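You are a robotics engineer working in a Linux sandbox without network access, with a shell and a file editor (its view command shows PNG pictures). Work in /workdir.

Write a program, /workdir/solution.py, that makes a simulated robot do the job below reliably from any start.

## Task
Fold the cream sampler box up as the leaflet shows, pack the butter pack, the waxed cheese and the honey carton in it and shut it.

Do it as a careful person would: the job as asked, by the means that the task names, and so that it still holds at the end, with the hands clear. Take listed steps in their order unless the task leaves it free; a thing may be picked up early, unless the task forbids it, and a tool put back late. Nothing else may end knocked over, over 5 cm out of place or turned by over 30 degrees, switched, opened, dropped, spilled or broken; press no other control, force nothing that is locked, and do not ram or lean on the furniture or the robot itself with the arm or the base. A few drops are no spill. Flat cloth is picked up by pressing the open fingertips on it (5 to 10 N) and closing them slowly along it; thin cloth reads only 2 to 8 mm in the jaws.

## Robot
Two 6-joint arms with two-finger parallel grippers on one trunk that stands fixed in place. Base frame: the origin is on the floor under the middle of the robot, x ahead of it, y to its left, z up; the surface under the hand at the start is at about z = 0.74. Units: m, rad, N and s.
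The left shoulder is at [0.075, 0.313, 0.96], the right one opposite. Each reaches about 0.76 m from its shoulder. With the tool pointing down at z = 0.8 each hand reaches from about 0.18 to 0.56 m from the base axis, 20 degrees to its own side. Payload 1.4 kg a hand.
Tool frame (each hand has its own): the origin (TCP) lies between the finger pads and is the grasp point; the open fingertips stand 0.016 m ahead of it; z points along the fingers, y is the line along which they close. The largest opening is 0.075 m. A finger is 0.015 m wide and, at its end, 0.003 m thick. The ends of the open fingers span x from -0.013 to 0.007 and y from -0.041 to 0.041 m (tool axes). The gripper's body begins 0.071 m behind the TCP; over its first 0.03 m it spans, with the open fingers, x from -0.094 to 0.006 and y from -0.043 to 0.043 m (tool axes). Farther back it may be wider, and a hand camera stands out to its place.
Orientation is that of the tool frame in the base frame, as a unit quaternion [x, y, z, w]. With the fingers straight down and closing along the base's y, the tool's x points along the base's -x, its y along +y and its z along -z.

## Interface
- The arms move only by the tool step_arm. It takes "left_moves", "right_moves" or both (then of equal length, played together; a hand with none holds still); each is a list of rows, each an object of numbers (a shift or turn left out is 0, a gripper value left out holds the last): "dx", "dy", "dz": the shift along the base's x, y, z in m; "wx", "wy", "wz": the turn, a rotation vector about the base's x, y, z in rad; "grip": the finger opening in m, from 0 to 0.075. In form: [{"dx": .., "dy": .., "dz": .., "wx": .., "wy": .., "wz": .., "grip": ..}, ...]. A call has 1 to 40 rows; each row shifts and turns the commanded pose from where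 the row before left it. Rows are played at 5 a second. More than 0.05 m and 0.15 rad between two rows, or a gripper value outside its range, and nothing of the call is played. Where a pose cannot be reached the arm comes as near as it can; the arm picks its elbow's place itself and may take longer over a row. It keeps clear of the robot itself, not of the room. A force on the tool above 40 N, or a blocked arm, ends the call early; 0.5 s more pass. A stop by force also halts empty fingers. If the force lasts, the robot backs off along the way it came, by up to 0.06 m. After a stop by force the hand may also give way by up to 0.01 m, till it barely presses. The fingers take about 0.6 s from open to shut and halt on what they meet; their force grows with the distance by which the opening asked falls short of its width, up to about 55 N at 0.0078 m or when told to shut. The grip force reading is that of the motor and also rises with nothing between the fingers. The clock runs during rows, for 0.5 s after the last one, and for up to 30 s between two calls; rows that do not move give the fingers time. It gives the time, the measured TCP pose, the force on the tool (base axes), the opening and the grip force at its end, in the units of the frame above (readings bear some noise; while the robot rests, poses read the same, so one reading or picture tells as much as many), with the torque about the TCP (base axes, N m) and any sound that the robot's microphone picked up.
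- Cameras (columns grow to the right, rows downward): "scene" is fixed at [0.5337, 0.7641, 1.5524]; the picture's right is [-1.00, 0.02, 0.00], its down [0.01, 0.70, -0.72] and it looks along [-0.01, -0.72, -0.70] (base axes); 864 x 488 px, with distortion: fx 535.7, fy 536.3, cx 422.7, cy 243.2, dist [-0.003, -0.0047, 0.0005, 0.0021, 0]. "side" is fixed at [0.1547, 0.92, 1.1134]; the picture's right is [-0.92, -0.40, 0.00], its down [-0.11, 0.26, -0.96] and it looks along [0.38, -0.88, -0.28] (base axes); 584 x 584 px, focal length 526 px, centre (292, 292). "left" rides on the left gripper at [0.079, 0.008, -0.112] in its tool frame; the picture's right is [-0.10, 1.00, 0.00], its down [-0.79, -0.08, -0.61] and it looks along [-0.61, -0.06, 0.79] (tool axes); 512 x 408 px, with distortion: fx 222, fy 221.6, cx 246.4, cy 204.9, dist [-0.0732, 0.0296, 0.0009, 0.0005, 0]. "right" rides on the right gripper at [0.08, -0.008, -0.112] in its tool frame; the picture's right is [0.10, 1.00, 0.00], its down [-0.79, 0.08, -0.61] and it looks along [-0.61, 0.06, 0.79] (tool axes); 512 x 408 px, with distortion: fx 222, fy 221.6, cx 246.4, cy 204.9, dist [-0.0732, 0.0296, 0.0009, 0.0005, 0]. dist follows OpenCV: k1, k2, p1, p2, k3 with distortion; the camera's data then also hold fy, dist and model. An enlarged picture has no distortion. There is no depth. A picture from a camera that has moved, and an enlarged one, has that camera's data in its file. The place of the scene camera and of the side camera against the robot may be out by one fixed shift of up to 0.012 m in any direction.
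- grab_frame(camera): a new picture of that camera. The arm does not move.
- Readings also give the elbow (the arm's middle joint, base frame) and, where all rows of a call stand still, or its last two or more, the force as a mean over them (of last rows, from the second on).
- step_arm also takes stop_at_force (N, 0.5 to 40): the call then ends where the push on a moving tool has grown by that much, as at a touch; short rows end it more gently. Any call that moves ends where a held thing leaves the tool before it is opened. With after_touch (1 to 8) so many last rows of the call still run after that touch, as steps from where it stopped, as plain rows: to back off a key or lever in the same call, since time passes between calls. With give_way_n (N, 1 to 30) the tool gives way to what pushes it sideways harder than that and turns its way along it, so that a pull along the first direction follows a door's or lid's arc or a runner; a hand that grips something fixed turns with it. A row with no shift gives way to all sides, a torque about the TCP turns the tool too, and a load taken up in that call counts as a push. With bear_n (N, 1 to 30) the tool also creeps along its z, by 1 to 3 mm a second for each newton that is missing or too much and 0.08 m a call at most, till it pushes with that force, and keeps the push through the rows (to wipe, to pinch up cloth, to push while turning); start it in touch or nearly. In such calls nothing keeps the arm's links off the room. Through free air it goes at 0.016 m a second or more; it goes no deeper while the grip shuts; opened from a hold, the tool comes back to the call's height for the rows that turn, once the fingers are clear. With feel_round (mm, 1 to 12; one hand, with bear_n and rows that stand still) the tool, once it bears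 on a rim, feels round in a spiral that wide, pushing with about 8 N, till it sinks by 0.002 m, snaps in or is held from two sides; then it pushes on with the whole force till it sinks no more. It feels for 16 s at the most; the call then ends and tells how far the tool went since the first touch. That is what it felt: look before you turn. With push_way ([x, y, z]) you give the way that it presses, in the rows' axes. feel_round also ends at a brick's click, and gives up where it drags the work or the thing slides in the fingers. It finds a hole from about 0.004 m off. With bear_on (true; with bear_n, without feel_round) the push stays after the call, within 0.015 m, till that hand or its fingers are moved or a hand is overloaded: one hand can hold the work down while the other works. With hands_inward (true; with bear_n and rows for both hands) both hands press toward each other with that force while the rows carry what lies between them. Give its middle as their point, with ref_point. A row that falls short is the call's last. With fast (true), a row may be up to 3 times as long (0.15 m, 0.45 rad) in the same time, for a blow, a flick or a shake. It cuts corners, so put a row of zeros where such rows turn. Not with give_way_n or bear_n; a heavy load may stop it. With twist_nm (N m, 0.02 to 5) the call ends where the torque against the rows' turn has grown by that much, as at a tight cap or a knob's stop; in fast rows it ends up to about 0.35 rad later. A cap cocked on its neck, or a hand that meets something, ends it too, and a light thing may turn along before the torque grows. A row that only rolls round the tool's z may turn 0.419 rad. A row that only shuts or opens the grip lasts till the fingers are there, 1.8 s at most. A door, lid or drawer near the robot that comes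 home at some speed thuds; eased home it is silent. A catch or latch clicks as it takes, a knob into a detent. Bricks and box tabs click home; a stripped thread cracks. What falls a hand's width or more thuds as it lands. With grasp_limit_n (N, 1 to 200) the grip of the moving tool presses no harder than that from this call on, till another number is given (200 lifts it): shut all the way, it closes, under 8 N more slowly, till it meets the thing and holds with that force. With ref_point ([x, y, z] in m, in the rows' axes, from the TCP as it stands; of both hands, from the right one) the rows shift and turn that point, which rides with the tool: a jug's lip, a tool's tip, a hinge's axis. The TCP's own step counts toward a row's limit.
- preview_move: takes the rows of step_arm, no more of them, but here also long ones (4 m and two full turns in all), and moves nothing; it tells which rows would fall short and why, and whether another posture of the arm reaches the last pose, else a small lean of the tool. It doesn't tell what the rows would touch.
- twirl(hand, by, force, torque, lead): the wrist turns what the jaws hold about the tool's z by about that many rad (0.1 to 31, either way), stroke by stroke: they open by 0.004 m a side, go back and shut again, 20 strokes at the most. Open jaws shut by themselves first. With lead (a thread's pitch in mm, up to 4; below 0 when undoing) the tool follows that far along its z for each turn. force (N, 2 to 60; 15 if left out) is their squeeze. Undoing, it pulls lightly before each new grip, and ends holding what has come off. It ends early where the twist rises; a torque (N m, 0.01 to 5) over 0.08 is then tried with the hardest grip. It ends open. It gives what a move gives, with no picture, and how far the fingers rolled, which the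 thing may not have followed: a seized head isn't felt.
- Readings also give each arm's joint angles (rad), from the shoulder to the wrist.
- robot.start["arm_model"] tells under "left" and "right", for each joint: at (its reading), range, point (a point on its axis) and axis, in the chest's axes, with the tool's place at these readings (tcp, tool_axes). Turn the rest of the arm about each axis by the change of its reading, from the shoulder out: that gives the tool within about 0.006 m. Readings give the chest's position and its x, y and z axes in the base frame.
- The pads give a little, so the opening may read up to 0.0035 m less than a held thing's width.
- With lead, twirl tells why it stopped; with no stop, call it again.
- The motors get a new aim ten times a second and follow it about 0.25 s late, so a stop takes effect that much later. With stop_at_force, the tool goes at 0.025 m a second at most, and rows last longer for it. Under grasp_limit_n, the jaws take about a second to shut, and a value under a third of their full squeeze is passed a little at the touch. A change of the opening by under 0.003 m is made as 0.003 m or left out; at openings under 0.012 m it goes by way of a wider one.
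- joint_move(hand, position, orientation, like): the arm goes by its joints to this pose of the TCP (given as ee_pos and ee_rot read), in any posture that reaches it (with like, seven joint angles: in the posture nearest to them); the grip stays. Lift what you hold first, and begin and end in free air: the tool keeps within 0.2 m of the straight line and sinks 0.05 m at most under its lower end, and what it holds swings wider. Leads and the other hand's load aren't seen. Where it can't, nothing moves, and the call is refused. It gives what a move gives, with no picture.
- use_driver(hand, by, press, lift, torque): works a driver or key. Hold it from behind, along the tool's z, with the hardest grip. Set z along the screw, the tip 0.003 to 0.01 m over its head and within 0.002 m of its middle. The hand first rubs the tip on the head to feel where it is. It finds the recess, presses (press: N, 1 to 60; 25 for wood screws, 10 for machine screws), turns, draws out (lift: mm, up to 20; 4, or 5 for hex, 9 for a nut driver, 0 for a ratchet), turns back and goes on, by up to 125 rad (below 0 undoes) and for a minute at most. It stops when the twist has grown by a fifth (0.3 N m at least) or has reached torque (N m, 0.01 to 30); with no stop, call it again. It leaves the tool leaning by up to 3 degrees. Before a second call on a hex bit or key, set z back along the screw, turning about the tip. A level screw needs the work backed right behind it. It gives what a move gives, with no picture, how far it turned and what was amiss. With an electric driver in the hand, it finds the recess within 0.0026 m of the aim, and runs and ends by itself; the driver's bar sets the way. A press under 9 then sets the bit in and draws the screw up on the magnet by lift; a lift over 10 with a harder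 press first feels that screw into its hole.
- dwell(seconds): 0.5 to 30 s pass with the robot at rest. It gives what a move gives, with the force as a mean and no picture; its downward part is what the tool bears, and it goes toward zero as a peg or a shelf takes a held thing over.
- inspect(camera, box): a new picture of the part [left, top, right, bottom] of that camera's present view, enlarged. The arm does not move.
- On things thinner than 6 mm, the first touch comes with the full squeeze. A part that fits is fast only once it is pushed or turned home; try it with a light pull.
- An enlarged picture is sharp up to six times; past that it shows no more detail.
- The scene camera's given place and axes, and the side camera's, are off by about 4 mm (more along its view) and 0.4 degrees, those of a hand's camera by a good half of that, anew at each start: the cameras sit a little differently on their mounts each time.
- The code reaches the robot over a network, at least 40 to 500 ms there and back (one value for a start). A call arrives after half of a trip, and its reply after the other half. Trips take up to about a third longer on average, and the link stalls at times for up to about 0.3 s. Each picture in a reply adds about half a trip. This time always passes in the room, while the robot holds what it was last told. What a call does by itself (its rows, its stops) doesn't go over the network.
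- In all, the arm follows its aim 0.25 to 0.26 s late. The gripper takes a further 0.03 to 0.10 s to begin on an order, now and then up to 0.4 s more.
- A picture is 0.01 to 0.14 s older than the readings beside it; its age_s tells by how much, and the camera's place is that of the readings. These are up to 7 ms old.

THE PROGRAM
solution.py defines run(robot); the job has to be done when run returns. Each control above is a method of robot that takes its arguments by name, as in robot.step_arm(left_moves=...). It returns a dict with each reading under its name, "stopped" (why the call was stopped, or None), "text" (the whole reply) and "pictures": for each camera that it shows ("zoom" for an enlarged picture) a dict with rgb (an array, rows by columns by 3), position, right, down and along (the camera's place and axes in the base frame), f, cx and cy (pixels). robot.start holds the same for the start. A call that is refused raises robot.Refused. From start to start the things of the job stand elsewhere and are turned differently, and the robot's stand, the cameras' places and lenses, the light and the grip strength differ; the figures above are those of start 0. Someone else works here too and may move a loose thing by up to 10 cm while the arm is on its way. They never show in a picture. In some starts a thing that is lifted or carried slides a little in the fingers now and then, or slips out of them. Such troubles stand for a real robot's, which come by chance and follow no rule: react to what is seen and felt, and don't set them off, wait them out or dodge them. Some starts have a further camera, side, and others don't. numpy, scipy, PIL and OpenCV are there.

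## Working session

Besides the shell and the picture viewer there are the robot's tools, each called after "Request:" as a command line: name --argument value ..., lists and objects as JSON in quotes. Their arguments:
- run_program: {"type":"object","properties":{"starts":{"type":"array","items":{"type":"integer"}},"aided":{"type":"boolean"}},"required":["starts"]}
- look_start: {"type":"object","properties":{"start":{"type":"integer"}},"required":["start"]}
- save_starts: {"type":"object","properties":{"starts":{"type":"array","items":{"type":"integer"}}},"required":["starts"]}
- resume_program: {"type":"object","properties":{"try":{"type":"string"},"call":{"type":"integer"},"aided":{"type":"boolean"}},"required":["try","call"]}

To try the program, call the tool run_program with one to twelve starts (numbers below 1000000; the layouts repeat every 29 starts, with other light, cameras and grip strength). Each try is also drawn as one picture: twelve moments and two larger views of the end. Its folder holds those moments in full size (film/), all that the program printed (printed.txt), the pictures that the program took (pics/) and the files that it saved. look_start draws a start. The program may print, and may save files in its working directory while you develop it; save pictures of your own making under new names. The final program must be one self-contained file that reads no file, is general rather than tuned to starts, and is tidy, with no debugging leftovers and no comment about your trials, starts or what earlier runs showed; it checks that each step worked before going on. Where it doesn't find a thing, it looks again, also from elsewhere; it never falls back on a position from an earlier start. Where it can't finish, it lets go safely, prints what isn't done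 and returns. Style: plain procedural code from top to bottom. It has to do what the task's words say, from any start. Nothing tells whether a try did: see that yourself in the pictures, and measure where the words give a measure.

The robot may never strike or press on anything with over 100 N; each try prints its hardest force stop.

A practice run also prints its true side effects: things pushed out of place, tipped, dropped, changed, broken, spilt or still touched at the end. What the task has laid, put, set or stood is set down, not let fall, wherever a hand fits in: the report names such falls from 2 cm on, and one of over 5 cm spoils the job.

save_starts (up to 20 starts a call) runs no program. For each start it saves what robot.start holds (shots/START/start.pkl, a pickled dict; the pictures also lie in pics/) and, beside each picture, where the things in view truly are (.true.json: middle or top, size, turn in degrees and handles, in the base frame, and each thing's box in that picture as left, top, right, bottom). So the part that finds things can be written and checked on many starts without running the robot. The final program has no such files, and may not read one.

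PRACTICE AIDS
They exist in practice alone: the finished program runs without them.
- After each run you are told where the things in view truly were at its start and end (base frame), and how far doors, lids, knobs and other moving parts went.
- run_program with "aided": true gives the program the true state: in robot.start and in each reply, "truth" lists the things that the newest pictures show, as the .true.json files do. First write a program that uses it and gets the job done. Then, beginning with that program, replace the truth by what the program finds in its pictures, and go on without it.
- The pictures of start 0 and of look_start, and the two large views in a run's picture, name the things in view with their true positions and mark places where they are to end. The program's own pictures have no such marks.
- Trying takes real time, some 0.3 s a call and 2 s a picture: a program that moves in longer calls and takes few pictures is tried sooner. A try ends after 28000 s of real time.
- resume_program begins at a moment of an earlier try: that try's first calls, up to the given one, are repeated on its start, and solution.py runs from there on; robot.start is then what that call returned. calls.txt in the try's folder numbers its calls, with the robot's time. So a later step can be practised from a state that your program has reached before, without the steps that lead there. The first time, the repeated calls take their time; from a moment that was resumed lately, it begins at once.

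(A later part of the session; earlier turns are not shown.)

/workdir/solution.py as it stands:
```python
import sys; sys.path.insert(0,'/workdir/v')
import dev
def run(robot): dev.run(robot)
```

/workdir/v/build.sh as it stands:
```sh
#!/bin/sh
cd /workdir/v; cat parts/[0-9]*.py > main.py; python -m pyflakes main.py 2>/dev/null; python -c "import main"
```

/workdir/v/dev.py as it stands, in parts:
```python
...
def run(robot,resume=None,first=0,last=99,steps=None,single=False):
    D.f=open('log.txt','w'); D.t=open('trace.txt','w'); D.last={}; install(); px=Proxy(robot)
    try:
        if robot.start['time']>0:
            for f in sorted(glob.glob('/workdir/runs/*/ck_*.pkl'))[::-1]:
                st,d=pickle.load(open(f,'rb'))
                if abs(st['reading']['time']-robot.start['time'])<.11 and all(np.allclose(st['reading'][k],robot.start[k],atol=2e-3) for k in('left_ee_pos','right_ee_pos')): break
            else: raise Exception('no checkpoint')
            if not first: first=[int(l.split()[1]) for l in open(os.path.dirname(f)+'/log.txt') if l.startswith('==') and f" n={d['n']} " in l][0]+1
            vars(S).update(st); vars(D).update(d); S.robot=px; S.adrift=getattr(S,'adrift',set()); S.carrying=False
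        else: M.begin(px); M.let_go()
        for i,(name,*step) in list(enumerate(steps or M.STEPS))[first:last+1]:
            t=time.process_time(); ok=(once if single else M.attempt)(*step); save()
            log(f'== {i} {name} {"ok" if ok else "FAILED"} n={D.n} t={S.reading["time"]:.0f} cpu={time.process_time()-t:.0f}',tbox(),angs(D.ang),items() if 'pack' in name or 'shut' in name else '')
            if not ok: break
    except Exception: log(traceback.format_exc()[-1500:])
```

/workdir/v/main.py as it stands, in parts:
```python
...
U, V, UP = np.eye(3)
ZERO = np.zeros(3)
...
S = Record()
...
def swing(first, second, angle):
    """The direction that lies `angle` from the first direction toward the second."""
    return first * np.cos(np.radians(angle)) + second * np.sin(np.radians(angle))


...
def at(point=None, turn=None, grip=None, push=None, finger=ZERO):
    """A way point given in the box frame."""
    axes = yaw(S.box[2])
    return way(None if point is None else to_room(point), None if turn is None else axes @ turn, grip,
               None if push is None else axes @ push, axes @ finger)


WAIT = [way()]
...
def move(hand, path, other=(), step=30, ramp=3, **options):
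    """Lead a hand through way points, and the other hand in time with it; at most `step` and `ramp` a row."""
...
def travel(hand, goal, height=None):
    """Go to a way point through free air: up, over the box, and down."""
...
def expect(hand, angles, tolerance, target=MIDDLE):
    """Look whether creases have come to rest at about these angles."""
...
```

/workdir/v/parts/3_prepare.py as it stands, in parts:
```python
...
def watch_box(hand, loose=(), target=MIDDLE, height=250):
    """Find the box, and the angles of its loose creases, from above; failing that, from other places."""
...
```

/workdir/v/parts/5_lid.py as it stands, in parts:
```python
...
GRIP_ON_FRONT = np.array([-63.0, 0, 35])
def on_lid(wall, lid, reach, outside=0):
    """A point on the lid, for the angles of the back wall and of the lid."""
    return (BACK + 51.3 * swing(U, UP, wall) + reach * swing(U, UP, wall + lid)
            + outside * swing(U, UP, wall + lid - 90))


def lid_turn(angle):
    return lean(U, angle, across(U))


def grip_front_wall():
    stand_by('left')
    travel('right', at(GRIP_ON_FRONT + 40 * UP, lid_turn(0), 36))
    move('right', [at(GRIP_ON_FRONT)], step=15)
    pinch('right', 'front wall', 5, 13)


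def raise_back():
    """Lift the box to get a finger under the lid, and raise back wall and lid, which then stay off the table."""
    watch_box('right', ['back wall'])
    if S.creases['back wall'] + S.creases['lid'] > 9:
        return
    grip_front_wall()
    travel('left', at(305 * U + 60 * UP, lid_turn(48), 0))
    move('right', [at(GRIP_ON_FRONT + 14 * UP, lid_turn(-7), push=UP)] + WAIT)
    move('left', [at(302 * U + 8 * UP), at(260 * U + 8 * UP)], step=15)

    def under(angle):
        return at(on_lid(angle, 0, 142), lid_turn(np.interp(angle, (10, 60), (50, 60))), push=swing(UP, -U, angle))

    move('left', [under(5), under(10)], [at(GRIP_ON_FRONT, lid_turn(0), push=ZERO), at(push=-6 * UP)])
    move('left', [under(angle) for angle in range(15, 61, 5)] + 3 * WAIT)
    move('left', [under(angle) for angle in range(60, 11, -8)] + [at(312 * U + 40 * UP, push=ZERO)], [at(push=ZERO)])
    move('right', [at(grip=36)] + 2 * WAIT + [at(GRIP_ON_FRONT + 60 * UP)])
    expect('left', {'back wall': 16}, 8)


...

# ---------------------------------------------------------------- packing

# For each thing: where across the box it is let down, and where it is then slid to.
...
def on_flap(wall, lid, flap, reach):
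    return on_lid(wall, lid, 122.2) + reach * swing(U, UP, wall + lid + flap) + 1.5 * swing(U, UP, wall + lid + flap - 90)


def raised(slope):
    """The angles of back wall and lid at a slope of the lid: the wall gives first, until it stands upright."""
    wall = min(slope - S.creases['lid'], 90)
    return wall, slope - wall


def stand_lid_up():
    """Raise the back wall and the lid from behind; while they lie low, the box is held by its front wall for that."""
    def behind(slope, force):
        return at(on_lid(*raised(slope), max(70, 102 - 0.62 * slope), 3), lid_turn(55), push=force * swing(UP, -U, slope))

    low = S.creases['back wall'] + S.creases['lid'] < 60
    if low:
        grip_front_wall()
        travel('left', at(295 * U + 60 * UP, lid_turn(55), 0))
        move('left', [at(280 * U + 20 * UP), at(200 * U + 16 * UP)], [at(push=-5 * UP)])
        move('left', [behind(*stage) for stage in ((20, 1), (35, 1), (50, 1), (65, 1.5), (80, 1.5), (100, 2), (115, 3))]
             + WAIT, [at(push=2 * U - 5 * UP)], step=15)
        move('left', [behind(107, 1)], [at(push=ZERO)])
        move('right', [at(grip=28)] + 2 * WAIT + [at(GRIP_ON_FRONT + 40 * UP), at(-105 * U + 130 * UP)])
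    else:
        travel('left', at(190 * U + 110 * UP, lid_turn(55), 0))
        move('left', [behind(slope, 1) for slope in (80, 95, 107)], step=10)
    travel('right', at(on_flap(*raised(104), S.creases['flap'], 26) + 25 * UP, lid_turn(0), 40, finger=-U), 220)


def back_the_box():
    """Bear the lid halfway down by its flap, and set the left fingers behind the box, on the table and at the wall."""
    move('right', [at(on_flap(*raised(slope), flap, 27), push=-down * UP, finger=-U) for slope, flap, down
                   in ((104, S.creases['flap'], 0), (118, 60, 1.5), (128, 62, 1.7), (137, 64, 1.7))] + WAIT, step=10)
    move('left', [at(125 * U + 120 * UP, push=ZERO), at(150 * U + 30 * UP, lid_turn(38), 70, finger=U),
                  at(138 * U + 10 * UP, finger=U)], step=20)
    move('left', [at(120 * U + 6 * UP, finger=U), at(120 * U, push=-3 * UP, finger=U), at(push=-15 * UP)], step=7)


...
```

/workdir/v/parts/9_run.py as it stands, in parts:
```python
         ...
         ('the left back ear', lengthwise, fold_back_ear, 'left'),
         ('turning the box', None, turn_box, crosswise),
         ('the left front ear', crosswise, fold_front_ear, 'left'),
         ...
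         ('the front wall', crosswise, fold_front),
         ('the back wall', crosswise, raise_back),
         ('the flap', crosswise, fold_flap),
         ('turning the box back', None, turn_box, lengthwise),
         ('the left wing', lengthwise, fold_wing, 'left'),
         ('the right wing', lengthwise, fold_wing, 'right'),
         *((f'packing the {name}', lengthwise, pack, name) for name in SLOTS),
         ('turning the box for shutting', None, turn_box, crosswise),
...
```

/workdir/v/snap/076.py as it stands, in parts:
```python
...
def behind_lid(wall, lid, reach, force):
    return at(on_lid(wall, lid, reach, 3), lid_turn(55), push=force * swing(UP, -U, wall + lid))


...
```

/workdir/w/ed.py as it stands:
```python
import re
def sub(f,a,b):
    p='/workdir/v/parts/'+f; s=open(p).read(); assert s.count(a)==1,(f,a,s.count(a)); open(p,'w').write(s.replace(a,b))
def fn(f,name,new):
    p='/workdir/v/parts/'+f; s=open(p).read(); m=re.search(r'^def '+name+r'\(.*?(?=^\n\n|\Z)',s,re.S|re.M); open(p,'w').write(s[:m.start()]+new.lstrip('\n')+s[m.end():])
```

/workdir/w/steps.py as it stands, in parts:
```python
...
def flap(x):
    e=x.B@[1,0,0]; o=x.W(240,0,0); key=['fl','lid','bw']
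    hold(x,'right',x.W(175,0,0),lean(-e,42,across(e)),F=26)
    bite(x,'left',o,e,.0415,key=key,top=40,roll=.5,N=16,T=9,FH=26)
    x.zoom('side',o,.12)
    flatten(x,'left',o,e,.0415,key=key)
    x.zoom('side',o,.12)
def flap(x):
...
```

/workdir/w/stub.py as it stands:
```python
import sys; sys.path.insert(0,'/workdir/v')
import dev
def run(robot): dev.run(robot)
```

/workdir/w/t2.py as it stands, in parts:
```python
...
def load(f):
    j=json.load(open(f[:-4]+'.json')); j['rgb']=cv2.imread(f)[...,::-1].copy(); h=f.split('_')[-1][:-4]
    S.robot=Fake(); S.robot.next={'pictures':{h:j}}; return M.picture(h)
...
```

Request:
run_program --starts '[31,32]'

```text
start 31: the program ran to its end; ended at 1233 s after 627 calls; force stops 0; side effects: none; picture: runs/103_start31/film.png
truly, at the start (base frame, m): cream sampler box middle [0.454, -0.069, 0.741], turned 81.0 degrees; butter pack middle [0.504, 0.144, 0.756], turned 128.0 degrees; cream sampler box inside top [0.453, -0.068, 0.743], turned 81.0 degrees; waxed cheese middle [0.377, 0.123, 0.756], turned 137.0 degrees; honey carton middle [0.466, -0.427, 0.756], turned -83.0 degrees; cream sampler box right lid wing middle [0.292, 0.074, 0.741], turned to 0.0 degrees (shut 90.0, open 0.0); cream sampler box right back ear middle [0.383, 0.071, 0.741], turned to 0.0 degrees (shut 90.0, open 0.0); cream sampler box lid middle [0.277, -0.041, 0.741], turned to -0.0 degrees (shut 90.0, open 0.0); cream sampler box left lid wing middle [0.257, -0.156, 0.741], turned to 0.0 degrees (shut 90.0, open 0.0); cream sampler box left back ear middle [0.344, -0.18, 0.741], turned to 0.0 degrees (shut 90.0, open 0.0); cream sampler box lid flap middle [0.196, -0.029, 0.741], turned to -0.0 degrees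 (shut 90.0, open 0.0); cream sampler box back wall middle [0.363, -0.055, 0.741], turned to -0.0 degrees (shut 90.0, open 0.0); cream sampler box left side middle [0.435, -0.194, 0.741], turned to 0.0 degrees (shut 90.0, open 0.0); cream sampler box right side middle [0.474, 0.057, 0.741], turned to 0.0 degrees (shut 90.0, open 0.0); cream sampler box left front ear middle [0.526, -0.208, 0.741], turned to -0.0 degrees (shut 90.0, open 0.0); cream sampler box front wall middle [0.546, -0.083, 0.741], turned to -0.0 degrees (shut 90.0, open 0.0)
truly, at the end (base frame, m): cream sampler box middle [0.382, -0.05, 0.741], turned -2.0 degrees; butter pack middle [0.377, -0.045, 0.759], turned -92.0 degrees; cream sampler box inside top [0.382, -0.048, 0.743], turned -2.0 degrees; waxed cheese middle [0.321, -0.043, 0.759], turned 142.0 degrees; honey carton middle [0.445, -0.046, 0.759], turned 87.0 degrees; cream sampler box wall top middle [0.38, -0.113, 0.793], turned to 87.3 degrees (shut 90.0, open 0.0); cream sampler box left front ear middle [0.308, -0.111, 0.767], turned to 89.6 degrees (shut 90.0, open 0.0); cream sampler box front wall middle [0.38, -0.117, 0.767], turned to 89.4 degrees (shut 90.0, open 0.0); cream sampler box inner wall middle [0.38, -0.109, 0.768], turned to 91.9 degrees (shut 90.0, open 0.0); cream sampler box lid flap middle [0.381, -0.105, 0.769], turned to 86.2 degrees (shut 90.0, open 0.0); cream sampler box right front ear middle [0.453, -0.116, 0.767], turned to 89.6 degrees (shut 90.0, open 0.0); cream sampler box lid middle [0.383, -0.043, 0.791], turned to 93.6 degrees (shut 90.0, open 0.0); cream sampler box left side middle [0.281, -0.046, 0.767], turned to 89.5 degrees (shut 90.0, open 0.0); cream sampler box left lid wing middle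 [0.285, -0.042, 0.772], turned to 89.7 degrees (shut 90.0, open 0.0); cream sampler box left back ear middle [0.311, 0.016, 0.767], turned to 89.6 degrees (shut 90.0, open 0.0); cream sampler box right lid wing middle [0.478, -0.048, 0.772], turned to 94.9 degrees (shut 90.0, open 0.0)
truly, parts that move: cream sampler box right lid wing turns from 90 (shut) to 0 (open) degrees: 0 at the start, 0 to 169.8 on the way, 94.9 at the end; cream sampler box right back ear turns from 90 (shut) to 0 (open) degrees: 0 at the start, -21.2 to 172.1 on the way, 89.6 at the end; cream sampler box lid turns from 90 (shut) to 0 (open) degrees: -0 at the start, -0.3 to 93.6 on the way, 93.6 at the end; cream sampler box left lid wing turns from 90 (shut) to 0 (open) degrees: 0 at the start, 0 to 158.5 on the way, 89.7 at the end; cream sampler box left back ear turns from 90 (shut) to 0 (open) degrees: 0 at the start, -12.1 to 172.1 on the way, 89.6 at the end; cream sampler box lid flap turns from 90 (shut) to 0 (open) degrees: -0 at the start, -0 to 100.4 on the way, 86.2 at the end; cream sampler box back wall turns from 90 (shut) to 0 (open) degrees: -0 at the start, -6.3 to 90.6 on the way, 87.6 at the end; cream sampler box left side turns from 90 (shut) to 0 (open) degrees: 0 at the start, 0 to 140.5 on the way, 89.5 at the end
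The box is folded, packed and shut.

start 32: the program ran to its end; ended at 1334 s after 607 calls; force stops 0; side effects: none; picture: runs/103_start32/film.png
truly, at the start (base frame, m): cream sampler box middle [0.43, 0.021, 0.741], turned -103.0 degrees; butter pack middle [0.471, 0.286, 0.756], turned 50.0 degrees; cream sampler box inside top [0.432, 0.02, 0.743], turned -103.0 degrees; waxed cheese middle [0.361, 0.31, 0.756], turned -93.0 degrees; honey carton middle [0.293, -0.175, 0.756], turned 109.0 degrees; cream sampler box right front ear middle [0.311, -0.082, 0.741], turned to -0.0 degrees (shut 90.0, open 0.0); cream sampler box left front ear middle [0.369, 0.165, 0.741], turned to -0.0 degrees (shut 90.0, open 0.0); cream sampler box inner wall middle [0.284, 0.055, 0.741], turned to -0.0 degrees (shut 90.0, open 0.0); cream sampler box wall top middle [0.312, 0.048, 0.741], turned to -0.0 degrees (shut 90.0, open 0.0); cream sampler box front wall middle [0.34, 0.042, 0.741], turned to -0.0 degrees (shut 90.0, open 0.0); cream sampler box right side middle [0.401, -0.103, 0.741], turned to 0.0 degrees (shut 90.0, open 0.0); cream sampler box left side middle [0.459, 0.145, 0.741], turned to 0.0 degrees (shut 90.0, open 0.0); cream sampler box right back ear middle [0.491, -0.124, 0.741], turned to 0.0 degrees (shut 90.0, open 0.0); cream sampler box left back ear middle [0.548, 0.124, 0.741], turned to 0.0 degrees (shut 90.0, open 0.0); cream sampler box back wall middle [0.52, 0.0, 0.741], turned to -0.0 degrees (shut 90.0, open 0.0); cream sampler box right lid wing middle [0.581, -0.133, 0.741], turned to 0.0 degrees (shut 90.0, open 0.0)
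truly, at the end (base frame, m): cream sampler box middle [0.369, -0.043, 0.741], turned -1.0 degrees; butter pack middle [0.366, -0.037, 0.759], turned 88.0 degrees; cream sampler box inside top [0.369, -0.041, 0.743], turned -1.0 degrees; waxed cheese middle [0.311, -0.037, 0.759], turned -96.0 degrees; honey carton middle [0.422, -0.043, 0.759], turned -92.0 degrees; cream sampler box wall top middle [0.367, -0.106, 0.793], turned to 87.7 degrees (shut 90.0, open 0.0); cream sampler box left front ear middle [0.295, -0.104, 0.767], turned to 89.6 degrees (shut 90.0, open 0.0); cream sampler box front wall middle [0.367, -0.11, 0.767], turned to 89.4 degrees (shut 90.0, open 0.0); cream sampler box inner wall middle [0.367, -0.103, 0.768], turned to 91.6 degrees (shut 90.0, open 0.0); cream sampler box lid flap middle [0.367, -0.098, 0.77], turned to 86.7 degrees (shut 90.0, open 0.0); cream sampler box right front ear middle [0.439, -0.108, 0.767], turned to 89.6 degrees (shut 90.0, open 0.0); cream sampler box lid middle [0.369, -0.036, 0.792], turned to 93.0 degrees (shut 90.0, open 0.0); cream sampler box left lid wing middle [0.274, -0.036, 0.773], turned to 95.2 degrees (shut 90.0, open 0.0); cream sampler box left side middle [0.267, -0.04, 0.767], turned to 89.4 degrees (shut 90.0, open 0.0); cream sampler box left back ear middle [0.297, 0.022, 0.767], turned to 89.4 degrees (shut 90.0, open 0.0); cream sampler box back wall middle [0.37, 0.025, 0.767], turned to 87.6 degrees (shut 90.0, open 0.0)
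truly, parts that move: cream sampler box right front ear turns from 90 (shut) to 0 (open) degrees: -0 at the start, -22.5 to 149.7 on the way, 89.6 at the end; cream sampler box left front ear turns from 90 (shut) to 0 (open) degrees: -0 at the start, -23.7 to 149.3 on the way, 89.6 at the end; cream sampler box inner wall turns from 90 (shut) to 0 (open) degrees: -0 at the start, -1.6 to 110.6 on the way, 91.6 at the end; cream sampler box wall top turns from 90 (shut) to 0 (open) degrees: -0 at the start, -0 to 111 on the way, 87.7 at the end; cream sampler box front wall turns from 90 (shut) to 0 (open) degrees: -0 at the start, -0.2 to 91.5 on the way, 89.4 at the end; cream sampler box right side turns from 90 (shut) to 0 (open) degrees: 0 at the start, 0 to 144.2 on the way, 89.8 at the end; cream sampler box left side turns from 90 (shut) to 0 (open) degrees: 0 at the start, 0 to 144.6 on the way, 89.4 at the end; cream sampler box right back ear turns from 90 (shut) to 0 (open) degrees: 0 at the start, -22.4 to 172.1 on the way, 89.5 at the end
fold_front: the inner wall does not come off the table
The box is folded, packed and shut.
```

```bash
cd /workdir && cat runs/103*/printed.txt; cp w/stub.py solution.py
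```

```text
The box is folded, packed and shut.
fold_front: the inner wall does not come off the table
The box is folded, packed and shut.
```

View /workdir/runs/103_start32/film.png

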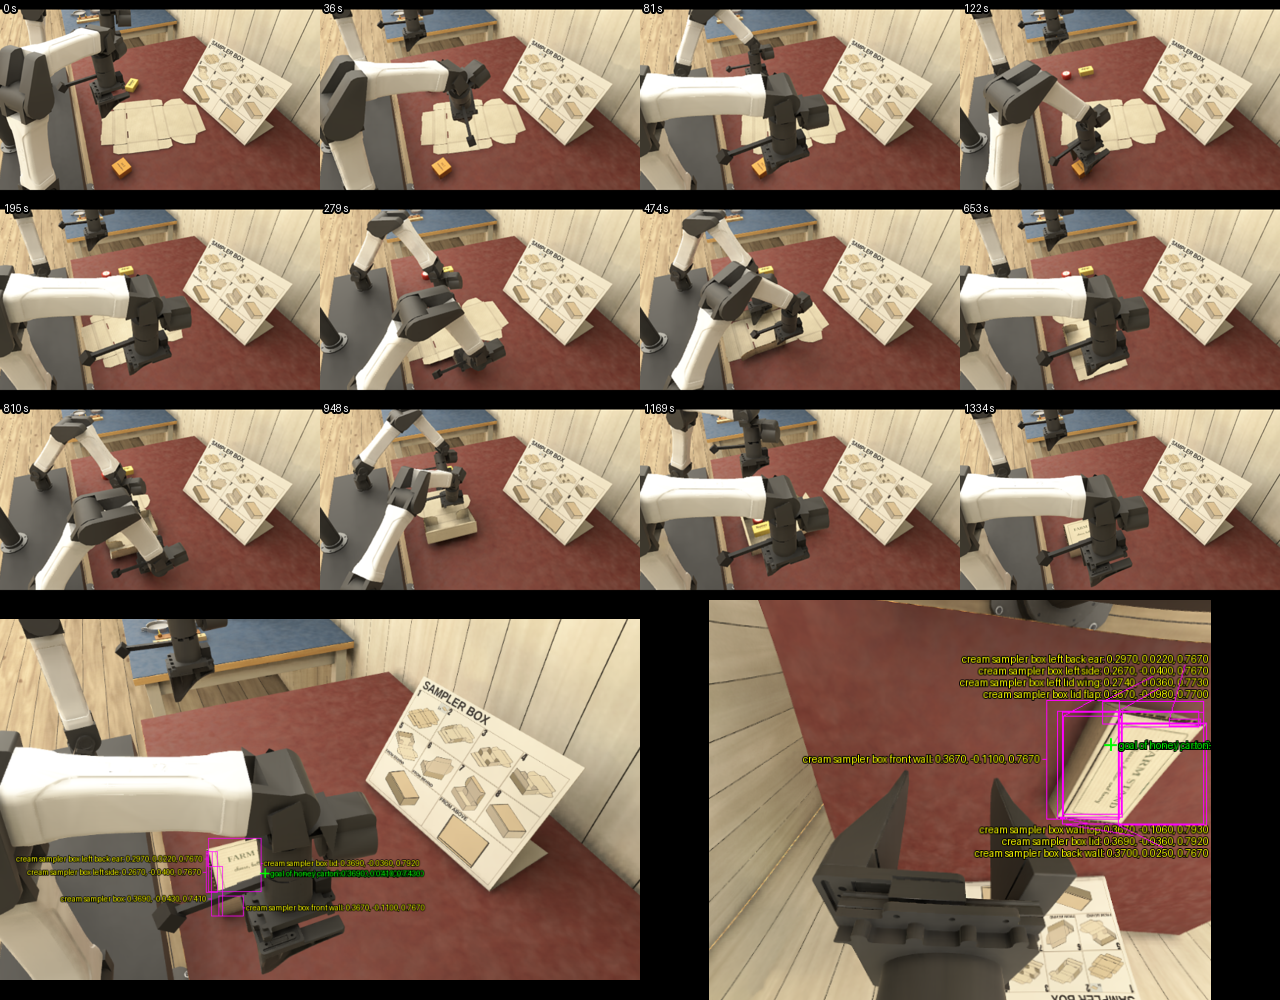

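```bash
cd /workdir; ls w/*.png pics | head -30
```

```text
w/a.png
w/s0.png
w/s1.png

pics:
```

```bash
cd /workdir && cat > w/e.py <<'E'
import sys; sys.path.insert(0,'w')
from ed import *
s=open('v/parts/5_lid.py').read()
a=s.index('def raised(slope):'); b=s.index('def stand_lid_up():'); c=s.index('def back_the_box():')
raised=s[a:b]
s=s[:a]+'''def stand_lid_up():
    """Stand the lid up from behind, and bring the right hand over the flap."""
    if S.creases['back wall'] + S.creases['lid'] < 65:
        push_lid_up(115)
        move('left', [behind_lid(107, 1)], [at(push=ZERO)])
        move('right', [at(grip=28)] + 2 * WAIT + [at(GRIP_ON_FRONT + 40 * UP), at(-105 * U + 130 * UP)])
    else:
        travel('left', at(190 * U + 110 * UP, lid_turn(55), 0))
        move('left', [behind_lid(slope, 1) for slope in (80, 95, 107)], step=10)
    travel('right', at(on_flap(*raised(104), S.creases['flap'], 26) + 25 * UP, lid_turn(0), 40, finger=-U), 220)


'''+s[c:]
s=s.replace('''# ---------------------------------------------------------------- packing
''',raised+'''def behind_lid(slope, force):
    return at(on_lid(*raised(slope), max(70, 102 - 0.62 * slope), 3), lid_turn(55), push=force * swing(UP, -U, slope))


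def push_lid_up(top):
    """Hold the box by its front wall, and push the back wall and the lid up from behind."""
    grip_front_wall()
    travel('left', at(295 * U + 60 * UP, lid_turn(55), 0))
    move('left', [at(280 * U + 20 * UP), at(200 * U + 16 * UP)], [at(push=-5 * UP)])
    move('left', [behind_lid(slope, np.interp(slope, (50, 100, 115), (1, 2, 3))) for slope in np.linspace(20, top, 7)]
         + WAIT, [at(push=2 * U - 5 * UP)], step=15)


def fold_back_wall():
    """Fold the back wall upright against the ears; it springs halfway back, which leaves the box open."""
    watch_box('right', ['back wall'])
    if S.creases['back wall'] < 30:
        push_lid_up(97)
        move('left', [behind_lid(slope, 0) for slope in (80, 65, 50, 35)] + [at(260 * U + 60 * UP)], [at(push=ZERO)])
        move('right', [at(grip=36)] + 2 * WAIT + [at(GRIP_ON_FRONT + 60 * UP)])
        expect('right', {'back wall': 45}, 14)


# ---------------------------------------------------------------- packing
''')
s=s.replace('def raise_back():','def lift_lid():')
open('v/parts/5_lid.py','w').write(s)
sub('9_run.py',"('the back wall', crosswise, raise_back)","('lifting the lid', crosswise, lift_lid)")
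sub('9_run.py',"('turning the box back', None, turn_box, lengthwise)","('turning the box for the wings', None, turn_box, lengthwise)")
sub('9_run.py',"('turning the box', None, turn_box, crosswise)","('turning the box for the front', None, turn_box, crosswise)")
sub('9_run.py','''         *((f'packing''','''         ('turning the box for the back wall', None, turn_box, crosswise),
         ('the back wall', crosswise, fold_back_wall),
         ('turning the box for packing', None, turn_box, lengthwise),
         *((f'packing''')
E
python w/e.py && sh v/build.sh && grep "== 16" runs/102*/log.txt | cut -c1-80
```

```text
runs/102_start13/log.txt:== 16 the right wing ok n=450 t=857 cpu=1 [332. -13.   
runs/102_start17/log.txt:== 16 the right wing ok n=478 t=960 cpu=1 [329. -11.   
runs/102_start18/log.txt:== 16 the right wing ok n=435 t=989 cpu=1 [333.   2.   
runs/102_start19/log.txt:== 16 the right wing ok n=518 t=1097 cpu=1 [341.  -8.  
runs/102_start30/log.txt:== 16 the right wing ok n=526 t=1041 cpu=1 [328.  -6.  
runs/102_start8/log.txt:== 16 the right wing ok n=486 t=958 cpu=1 [334.  -3.   0
```

Request:
resume_program --try "102_start18" --call 435 --aided true

```text
start 18: the program ran to its end; ended at 989 s after 0 calls; force stops 0; side effects: none; picture: runs/104_start18/film.png
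truly, at the start (base frame, m): cream sampler box middle [0.388, -0.047, 0.741], turned -73.0 degrees; butter pack middle [0.49, 0.24, 0.756], turned -168.0 degrees; cream sampler box inside top [0.39, -0.047, 0.743], turned -73.0 degrees; waxed cheese middle [0.485, 0.146, 0.756], turned -152.0 degrees; honey carton middle [0.434, -0.394, 0.756], turned 178.0 degrees; cream sampler box right front ear middle [0.335, -0.195, 0.741], turned to -0.0 degrees (shut 90.0, open 0.0); cream sampler box wall top middle [0.272, -0.082, 0.741], turned to -0.0 degrees (shut 90.0, open 0.0); cream sampler box front wall middle [0.299, -0.073, 0.741], turned to -0.0 degrees (shut 90.0, open 0.0); cream sampler box inner wall middle [0.245, -0.09, 0.741], turned to -0.0 degrees (shut 90.0, open 0.0); cream sampler box right side middle [0.424, -0.169, 0.741], turned to 0.0 degrees (shut 90.0, open 0.0); cream sampler box left front ear middle [0.263, 0.048, 0.741], turned to -0.0 degrees (shut 90.0, open 0.0); cream sampler box right back ear middle [0.512, -0.143, 0.741], turned to 0.0 degrees (shut 90.0, open 0.0); cream sampler box back wall middle [0.476, -0.021, 0.741], turned to -0.0 degrees (shut 90.0, open 0.0); cream sampler box left side middle [0.352, 0.075, 0.741], turned to 0.0 degrees (shut 90.0, open 0.0); cream sampler box left back ear middle [0.44, 0.101, 0.741], turned to 0.0 degrees (shut 90.0, open 0.0); cream sampler box right lid wing middle [0.596, -0.106, 0.741], turned to 0.0 degrees (shut 90.0, open 0.0)
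truly, at the end (base frame, m): cream sampler box middle [0.333, 0.002, 0.741], turned -89.0 degrees; butter pack middle [0.479, 0.426, 0.756], turned -179.0 degrees; cream sampler box inside top [0.335, 0.002, 0.743], turned -89.0 degrees; waxed cheese middle [0.365, 0.424, 0.756], turned -158.0 degrees; honey carton middle [0.434, -0.394, 0.756], turned 178.0 degrees; cream sampler box wall top middle [0.27, 0.001, 0.793], turned to 88.1 degrees (shut 90.0, open 0.0); cream sampler box left back ear middle [0.393, 0.076, 0.767], turned to 95.1 degrees (shut 90.0, open 0.0); cream sampler box left side middle [0.332, 0.104, 0.767], turned to 89.1 degrees (shut 90.0, open 0.0); cream sampler box left front ear middle [0.269, 0.074, 0.767], turned to 89.6 degrees (shut 90.0, open 0.0); cream sampler box left lid wing middle [0.504, 0.1, 0.792], turned to 94.7 degrees (shut 90.0, open 0.0); cream sampler box inner wall middle [0.273, 0.001, 0.768], turned to 91.1 degrees (shut 90.0, open 0.0); cream sampler box front wall middle [0.266, 0.001, 0.767], turned to 89.4 degrees (shut 90.0, open 0.0); cream sampler box back wall middle [0.424, 0.003, 0.749], turned to 16.3 degrees (shut 90.0, open 0.0); cream sampler box right back ear middle [0.395, -0.07, 0.767], turned to 94.9 degrees (shut 90.0, open 0.0); cream sampler box lid middle [0.508, 0.004, 0.773], turned to -0.2 degrees (shut 90.0, open 0.0); cream sampler box right side middle [0.334, -0.099, 0.767], turned to 89.9 degrees (shut 90.0, open 0.0)
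truly, parts that move: cream sampler box right front ear turns from 90 (shut) to 0 (open) degrees: -0 at the start, -25 to 150.3 on the way, 89.6 at the end; cream sampler box wall top turns from 90 (shut) to 0 (open) degrees: -0 at the start, -0 to 102.1 on the way, 88.1 at the end; cream sampler box front wall turns from 90 (shut) to 0 (open) degrees: -0 at the start, -0 to 91.6 on the way, 89.4 at the end; cream sampler box inner wall turns from 90 (shut) to 0 (open) degrees: -0 at the start, -1.5 to 109.5 on the way, 91.1 at the end; cream sampler box right side turns from 90 (shut) to 0 (open) degrees: 0 at the start, 0 to 145.1 on the way, 89.9 at the end; cream sampler box left front ear turns from 90 (shut) to 0 (open) degrees: -0 at the start, -25.2 to 149.1 on the way, 89.6 at the end; cream sampler box right back ear turns from 90 (shut) to 0 (open) degrees: 0 at the start, -25 to 172.1 on the way, 94.9 at the end; cream sampler box back wall turns from 90 (shut) to 0 (open) degrees: -0 at the start, -6.1 to 18.8 on the way, 16.3 at the end
```

```bash
cd /workdir && python v/sh.py - | cut -c1-250; python v/sh.py - t push_lid_up fold_back_wall stand_lid_up back_the_box | cut -c1-200
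```

```text
# 104_start18
Traceback (most recent call last):
  File "/workdir/v/dev.py", line 83, in run
    else: raise Exception('no checkpoint')
          ^^^^^^^^^^^^^^^^^^^^^^^^^^^^^^^^
Exception: no checkpoint

# 104_start18
```

```bash
cd /workdir && python v/sh.py 102_start18 t raise_back | cut -c1-200; python - <<'E'
import pickle
st,d=pickle.load(open('/workdir/runs/102_start18/ck_435.pkl','rb')) if __import__('sys').path.insert(0,'/workdir/v') is None else 0
print(st['reading']['time'],st['reading']['left_ee_pos'],st['reading']['right_ee_pos'])
E
tail -2 runs/104_start18/calls.txt; sed -n 433,437p runs/102_start18/calls.txt
```

```text
# 102_start18
350 raise_back:1326 L[304.7 0.7 61.2] e[0.3 -0.7 -1.2] F[-1.7 2.7 2.] w0.0 box [2.4 -0.1] 0
351 raise_back:1327 R[-64.7 0.3 48.] e[1.7 -0.3 1.] F[0.8 -1.9 -1.1] w8.6/50N box [3.4 0.9] 0 tilt6
352 raise_back:1328 L[261.6 2.8 5.1] e[-1.6 -2.8 2.9] F[1.9 -1.6 -2.4] w0.0 box [2.4 -0.1] 0 tilt5
353 raise_back:1333 L[257.1 3.1 32.5] e[-0.3 -3.1 2.6] F[1.7 -0.1 -2.2] w0.0 R[-64.3 -1.3 36.7] e[1.3 1.3 -1.7] F[-0.5 1.1 6.7] w8.6/50N box [-0.5 -1.3] 0 lid=7
354 raise_back:1334 L[164.1 1.5 166.8] e[-0.9 -1.5 2.1] F[1. -0.7 -1.1] w0.0 box [-0.5 -1.3] 0 tilt1 lid=13 fl=3
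355 raise_back:1335 L[311.2 0.7 41.3] e[0.8 -0.7 -1.3] F[-2.8 3.7 2.] w0.0 R[-64.3 -0.3 36.6] e[1.3 0.3 -1.6] F[-0.1 -0.3 0.3] w8.6/50N box [-0.5 -1.3] 0 lid=0
356 raise_back:1336 R[-65.3 0.5 92.7] e[2.3 -0.5 2.3] F[-2.4 3.8 -1.9] w35.6 box [-0.5 -1.3] 0
988.7 [0.3658, 0.0523, 1.0057] [0.2952, -0.332, 0.9882]
434 988.7 s step_arm
435 989.1 s grab_frame
433 987.4 s step_arm
434 988.7 s step_arm
435 989.1 s grab_frame
436 991.4 s step_arm
437 992.7 s step_arm
```

```bash
cd /workdir && sed -i "s/robot.start\['time'\])<.11/robot.start['time'])<1.2/" v/dev.py
```

```text
(no output)
```

Request:
resume_program --try "102_start18" --call 435 --aided true

```text
start 18: the program ran to its end; ended at 1317 s after 147 calls; force stops 0; side effects: none; picture: runs/105_start18/film.png
truly, at the start (base frame, m): cream sampler box middle [0.388, -0.047, 0.741], turned -73.0 degrees; butter pack middle [0.49, 0.24, 0.756], turned -168.0 degrees; cream sampler box inside top [0.39, -0.047, 0.743], turned -73.0 degrees; waxed cheese middle [0.485, 0.146, 0.756], turned -152.0 degrees; honey carton middle [0.434, -0.394, 0.756], turned 178.0 degrees; cream sampler box right front ear middle [0.335, -0.195, 0.741], turned to -0.0 degrees (shut 90.0, open 0.0); cream sampler box wall top middle [0.272, -0.082, 0.741], turned to -0.0 degrees (shut 90.0, open 0.0); cream sampler box front wall middle [0.299, -0.073, 0.741], turned to -0.0 degrees (shut 90.0, open 0.0); cream sampler box inner wall middle [0.245, -0.09, 0.741], turned to -0.0 degrees (shut 90.0, open 0.0); cream sampler box right side middle [0.424, -0.169, 0.741], turned to 0.0 degrees (shut 90.0, open 0.0); cream sampler box left front ear middle [0.263, 0.048, 0.741], turned to -0.0 degrees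 (shut 90.0, open 0.0); cream sampler box right back ear middle [0.512, -0.143, 0.741], turned to 0.0 degrees (shut 90.0, open 0.0); cream sampler box back wall middle [0.476, -0.021, 0.741], turned to -0.0 degrees (shut 90.0, open 0.0); cream sampler box left side middle [0.352, 0.075, 0.741], turned to 0.0 degrees (shut 90.0, open 0.0); cream sampler box left back ear middle [0.44, 0.101, 0.741], turned to 0.0 degrees (shut 90.0, open 0.0); cream sampler box right lid wing middle [0.596, -0.106, 0.741], turned to 0.0 degrees (shut 90.0, open 0.0)
truly, at the end (base frame, m): cream sampler box middle [0.364, -0.04, 0.741], turned -1.0 degrees; butter pack middle [0.361, -0.036, 0.759], turned -91.0 degrees; honey carton middle [0.418, -0.038, 0.759], turned -2.0 degrees; cream sampler box lid middle [0.364, -0.033, 0.791], turned to 93.6 degrees (shut 90.0, open 0.0); cream sampler box back wall middle [0.365, 0.028, 0.767], turned to 87.9 degrees (shut 90.0, open 0.0); cream sampler box left back ear middle [0.292, 0.024, 0.767], turned to 92.4 degrees (shut 90.0, open 0.0); cream sampler box right back ear middle [0.438, 0.021, 0.767], turned to 92.5 degrees (shut 90.0, open 0.0); cream sampler box left lid wing middle [0.269, -0.033, 0.772], turned to 94.6 degrees (shut 90.0, open 0.0); cream sampler box left side middle [0.262, -0.038, 0.767], turned to 89.6 degrees (shut 90.0, open 0.0); cream sampler box wall top middle [0.363, -0.103, 0.793], turned to 86.0 degrees (shut 90.0, open 0.0); cream sampler box right lid wing middle [0.459, -0.038, 0.772], turned to 97.0 degrees (shut 90.0, open 0.0); cream sampler box lid flap middle [0.363, -0.095, 0.768], turned to 86.2 degrees (shut 90.0, open 0.0); cream sampler box inner wall middle [0.363, -0.1, 0.768], turned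 to 93.2 degrees (shut 90.0, open 0.0); cream sampler box right side middle [0.466, -0.042, 0.767], turned to 89.8 degrees (shut 90.0, open 0.0); cream sampler box front wall middle [0.363, -0.107, 0.767], turned to 89.4 degrees (shut 90.0, open 0.0); cream sampler box left front ear middle [0.29, -0.102, 0.767], turned to 89.6 degrees (shut 90.0, open 0.0)
truly, parts that move: cream sampler box right front ear turns from 90 (shut) to 0 (open) degrees: -0 at the start, -0 to -0 on the way, -0 at the end; cream sampler box wall top turns from 90 (shut) to 0 (open) degrees: -0 at the start, -0 to 88.1 on the way, 86 at the end; cream sampler box front wall turns from 90 (shut) to 0 (open) degrees: -0 at the start, -0 to 90.2 on the way, 89.4 at the end; cream sampler box inner wall turns from 90 (shut) to 0 (open) degrees: -0 at the start, -0 to 94.2 on the way, 93.2 at the end; cream sampler box right side turns from 90 (shut) to 0 (open) degrees: 0 at the start, 0 to 90.4 on the way, 89.8 at the end; cream sampler box left front ear turns from 90 (shut) to 0 (open) degrees: -0 at the start, -0 to 89.6 on the way, 89.6 at the end; cream sampler box right back ear turns from 90 (shut) to 0 (open) degrees: 0 at the start, 0 to 94.9 on the way, 92.5 at the end; cream sampler box back wall turns from 90 (shut) to 0 (open) degrees: -0 at the start, -0 to 90.7 on the way, 87.9 at the end
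```

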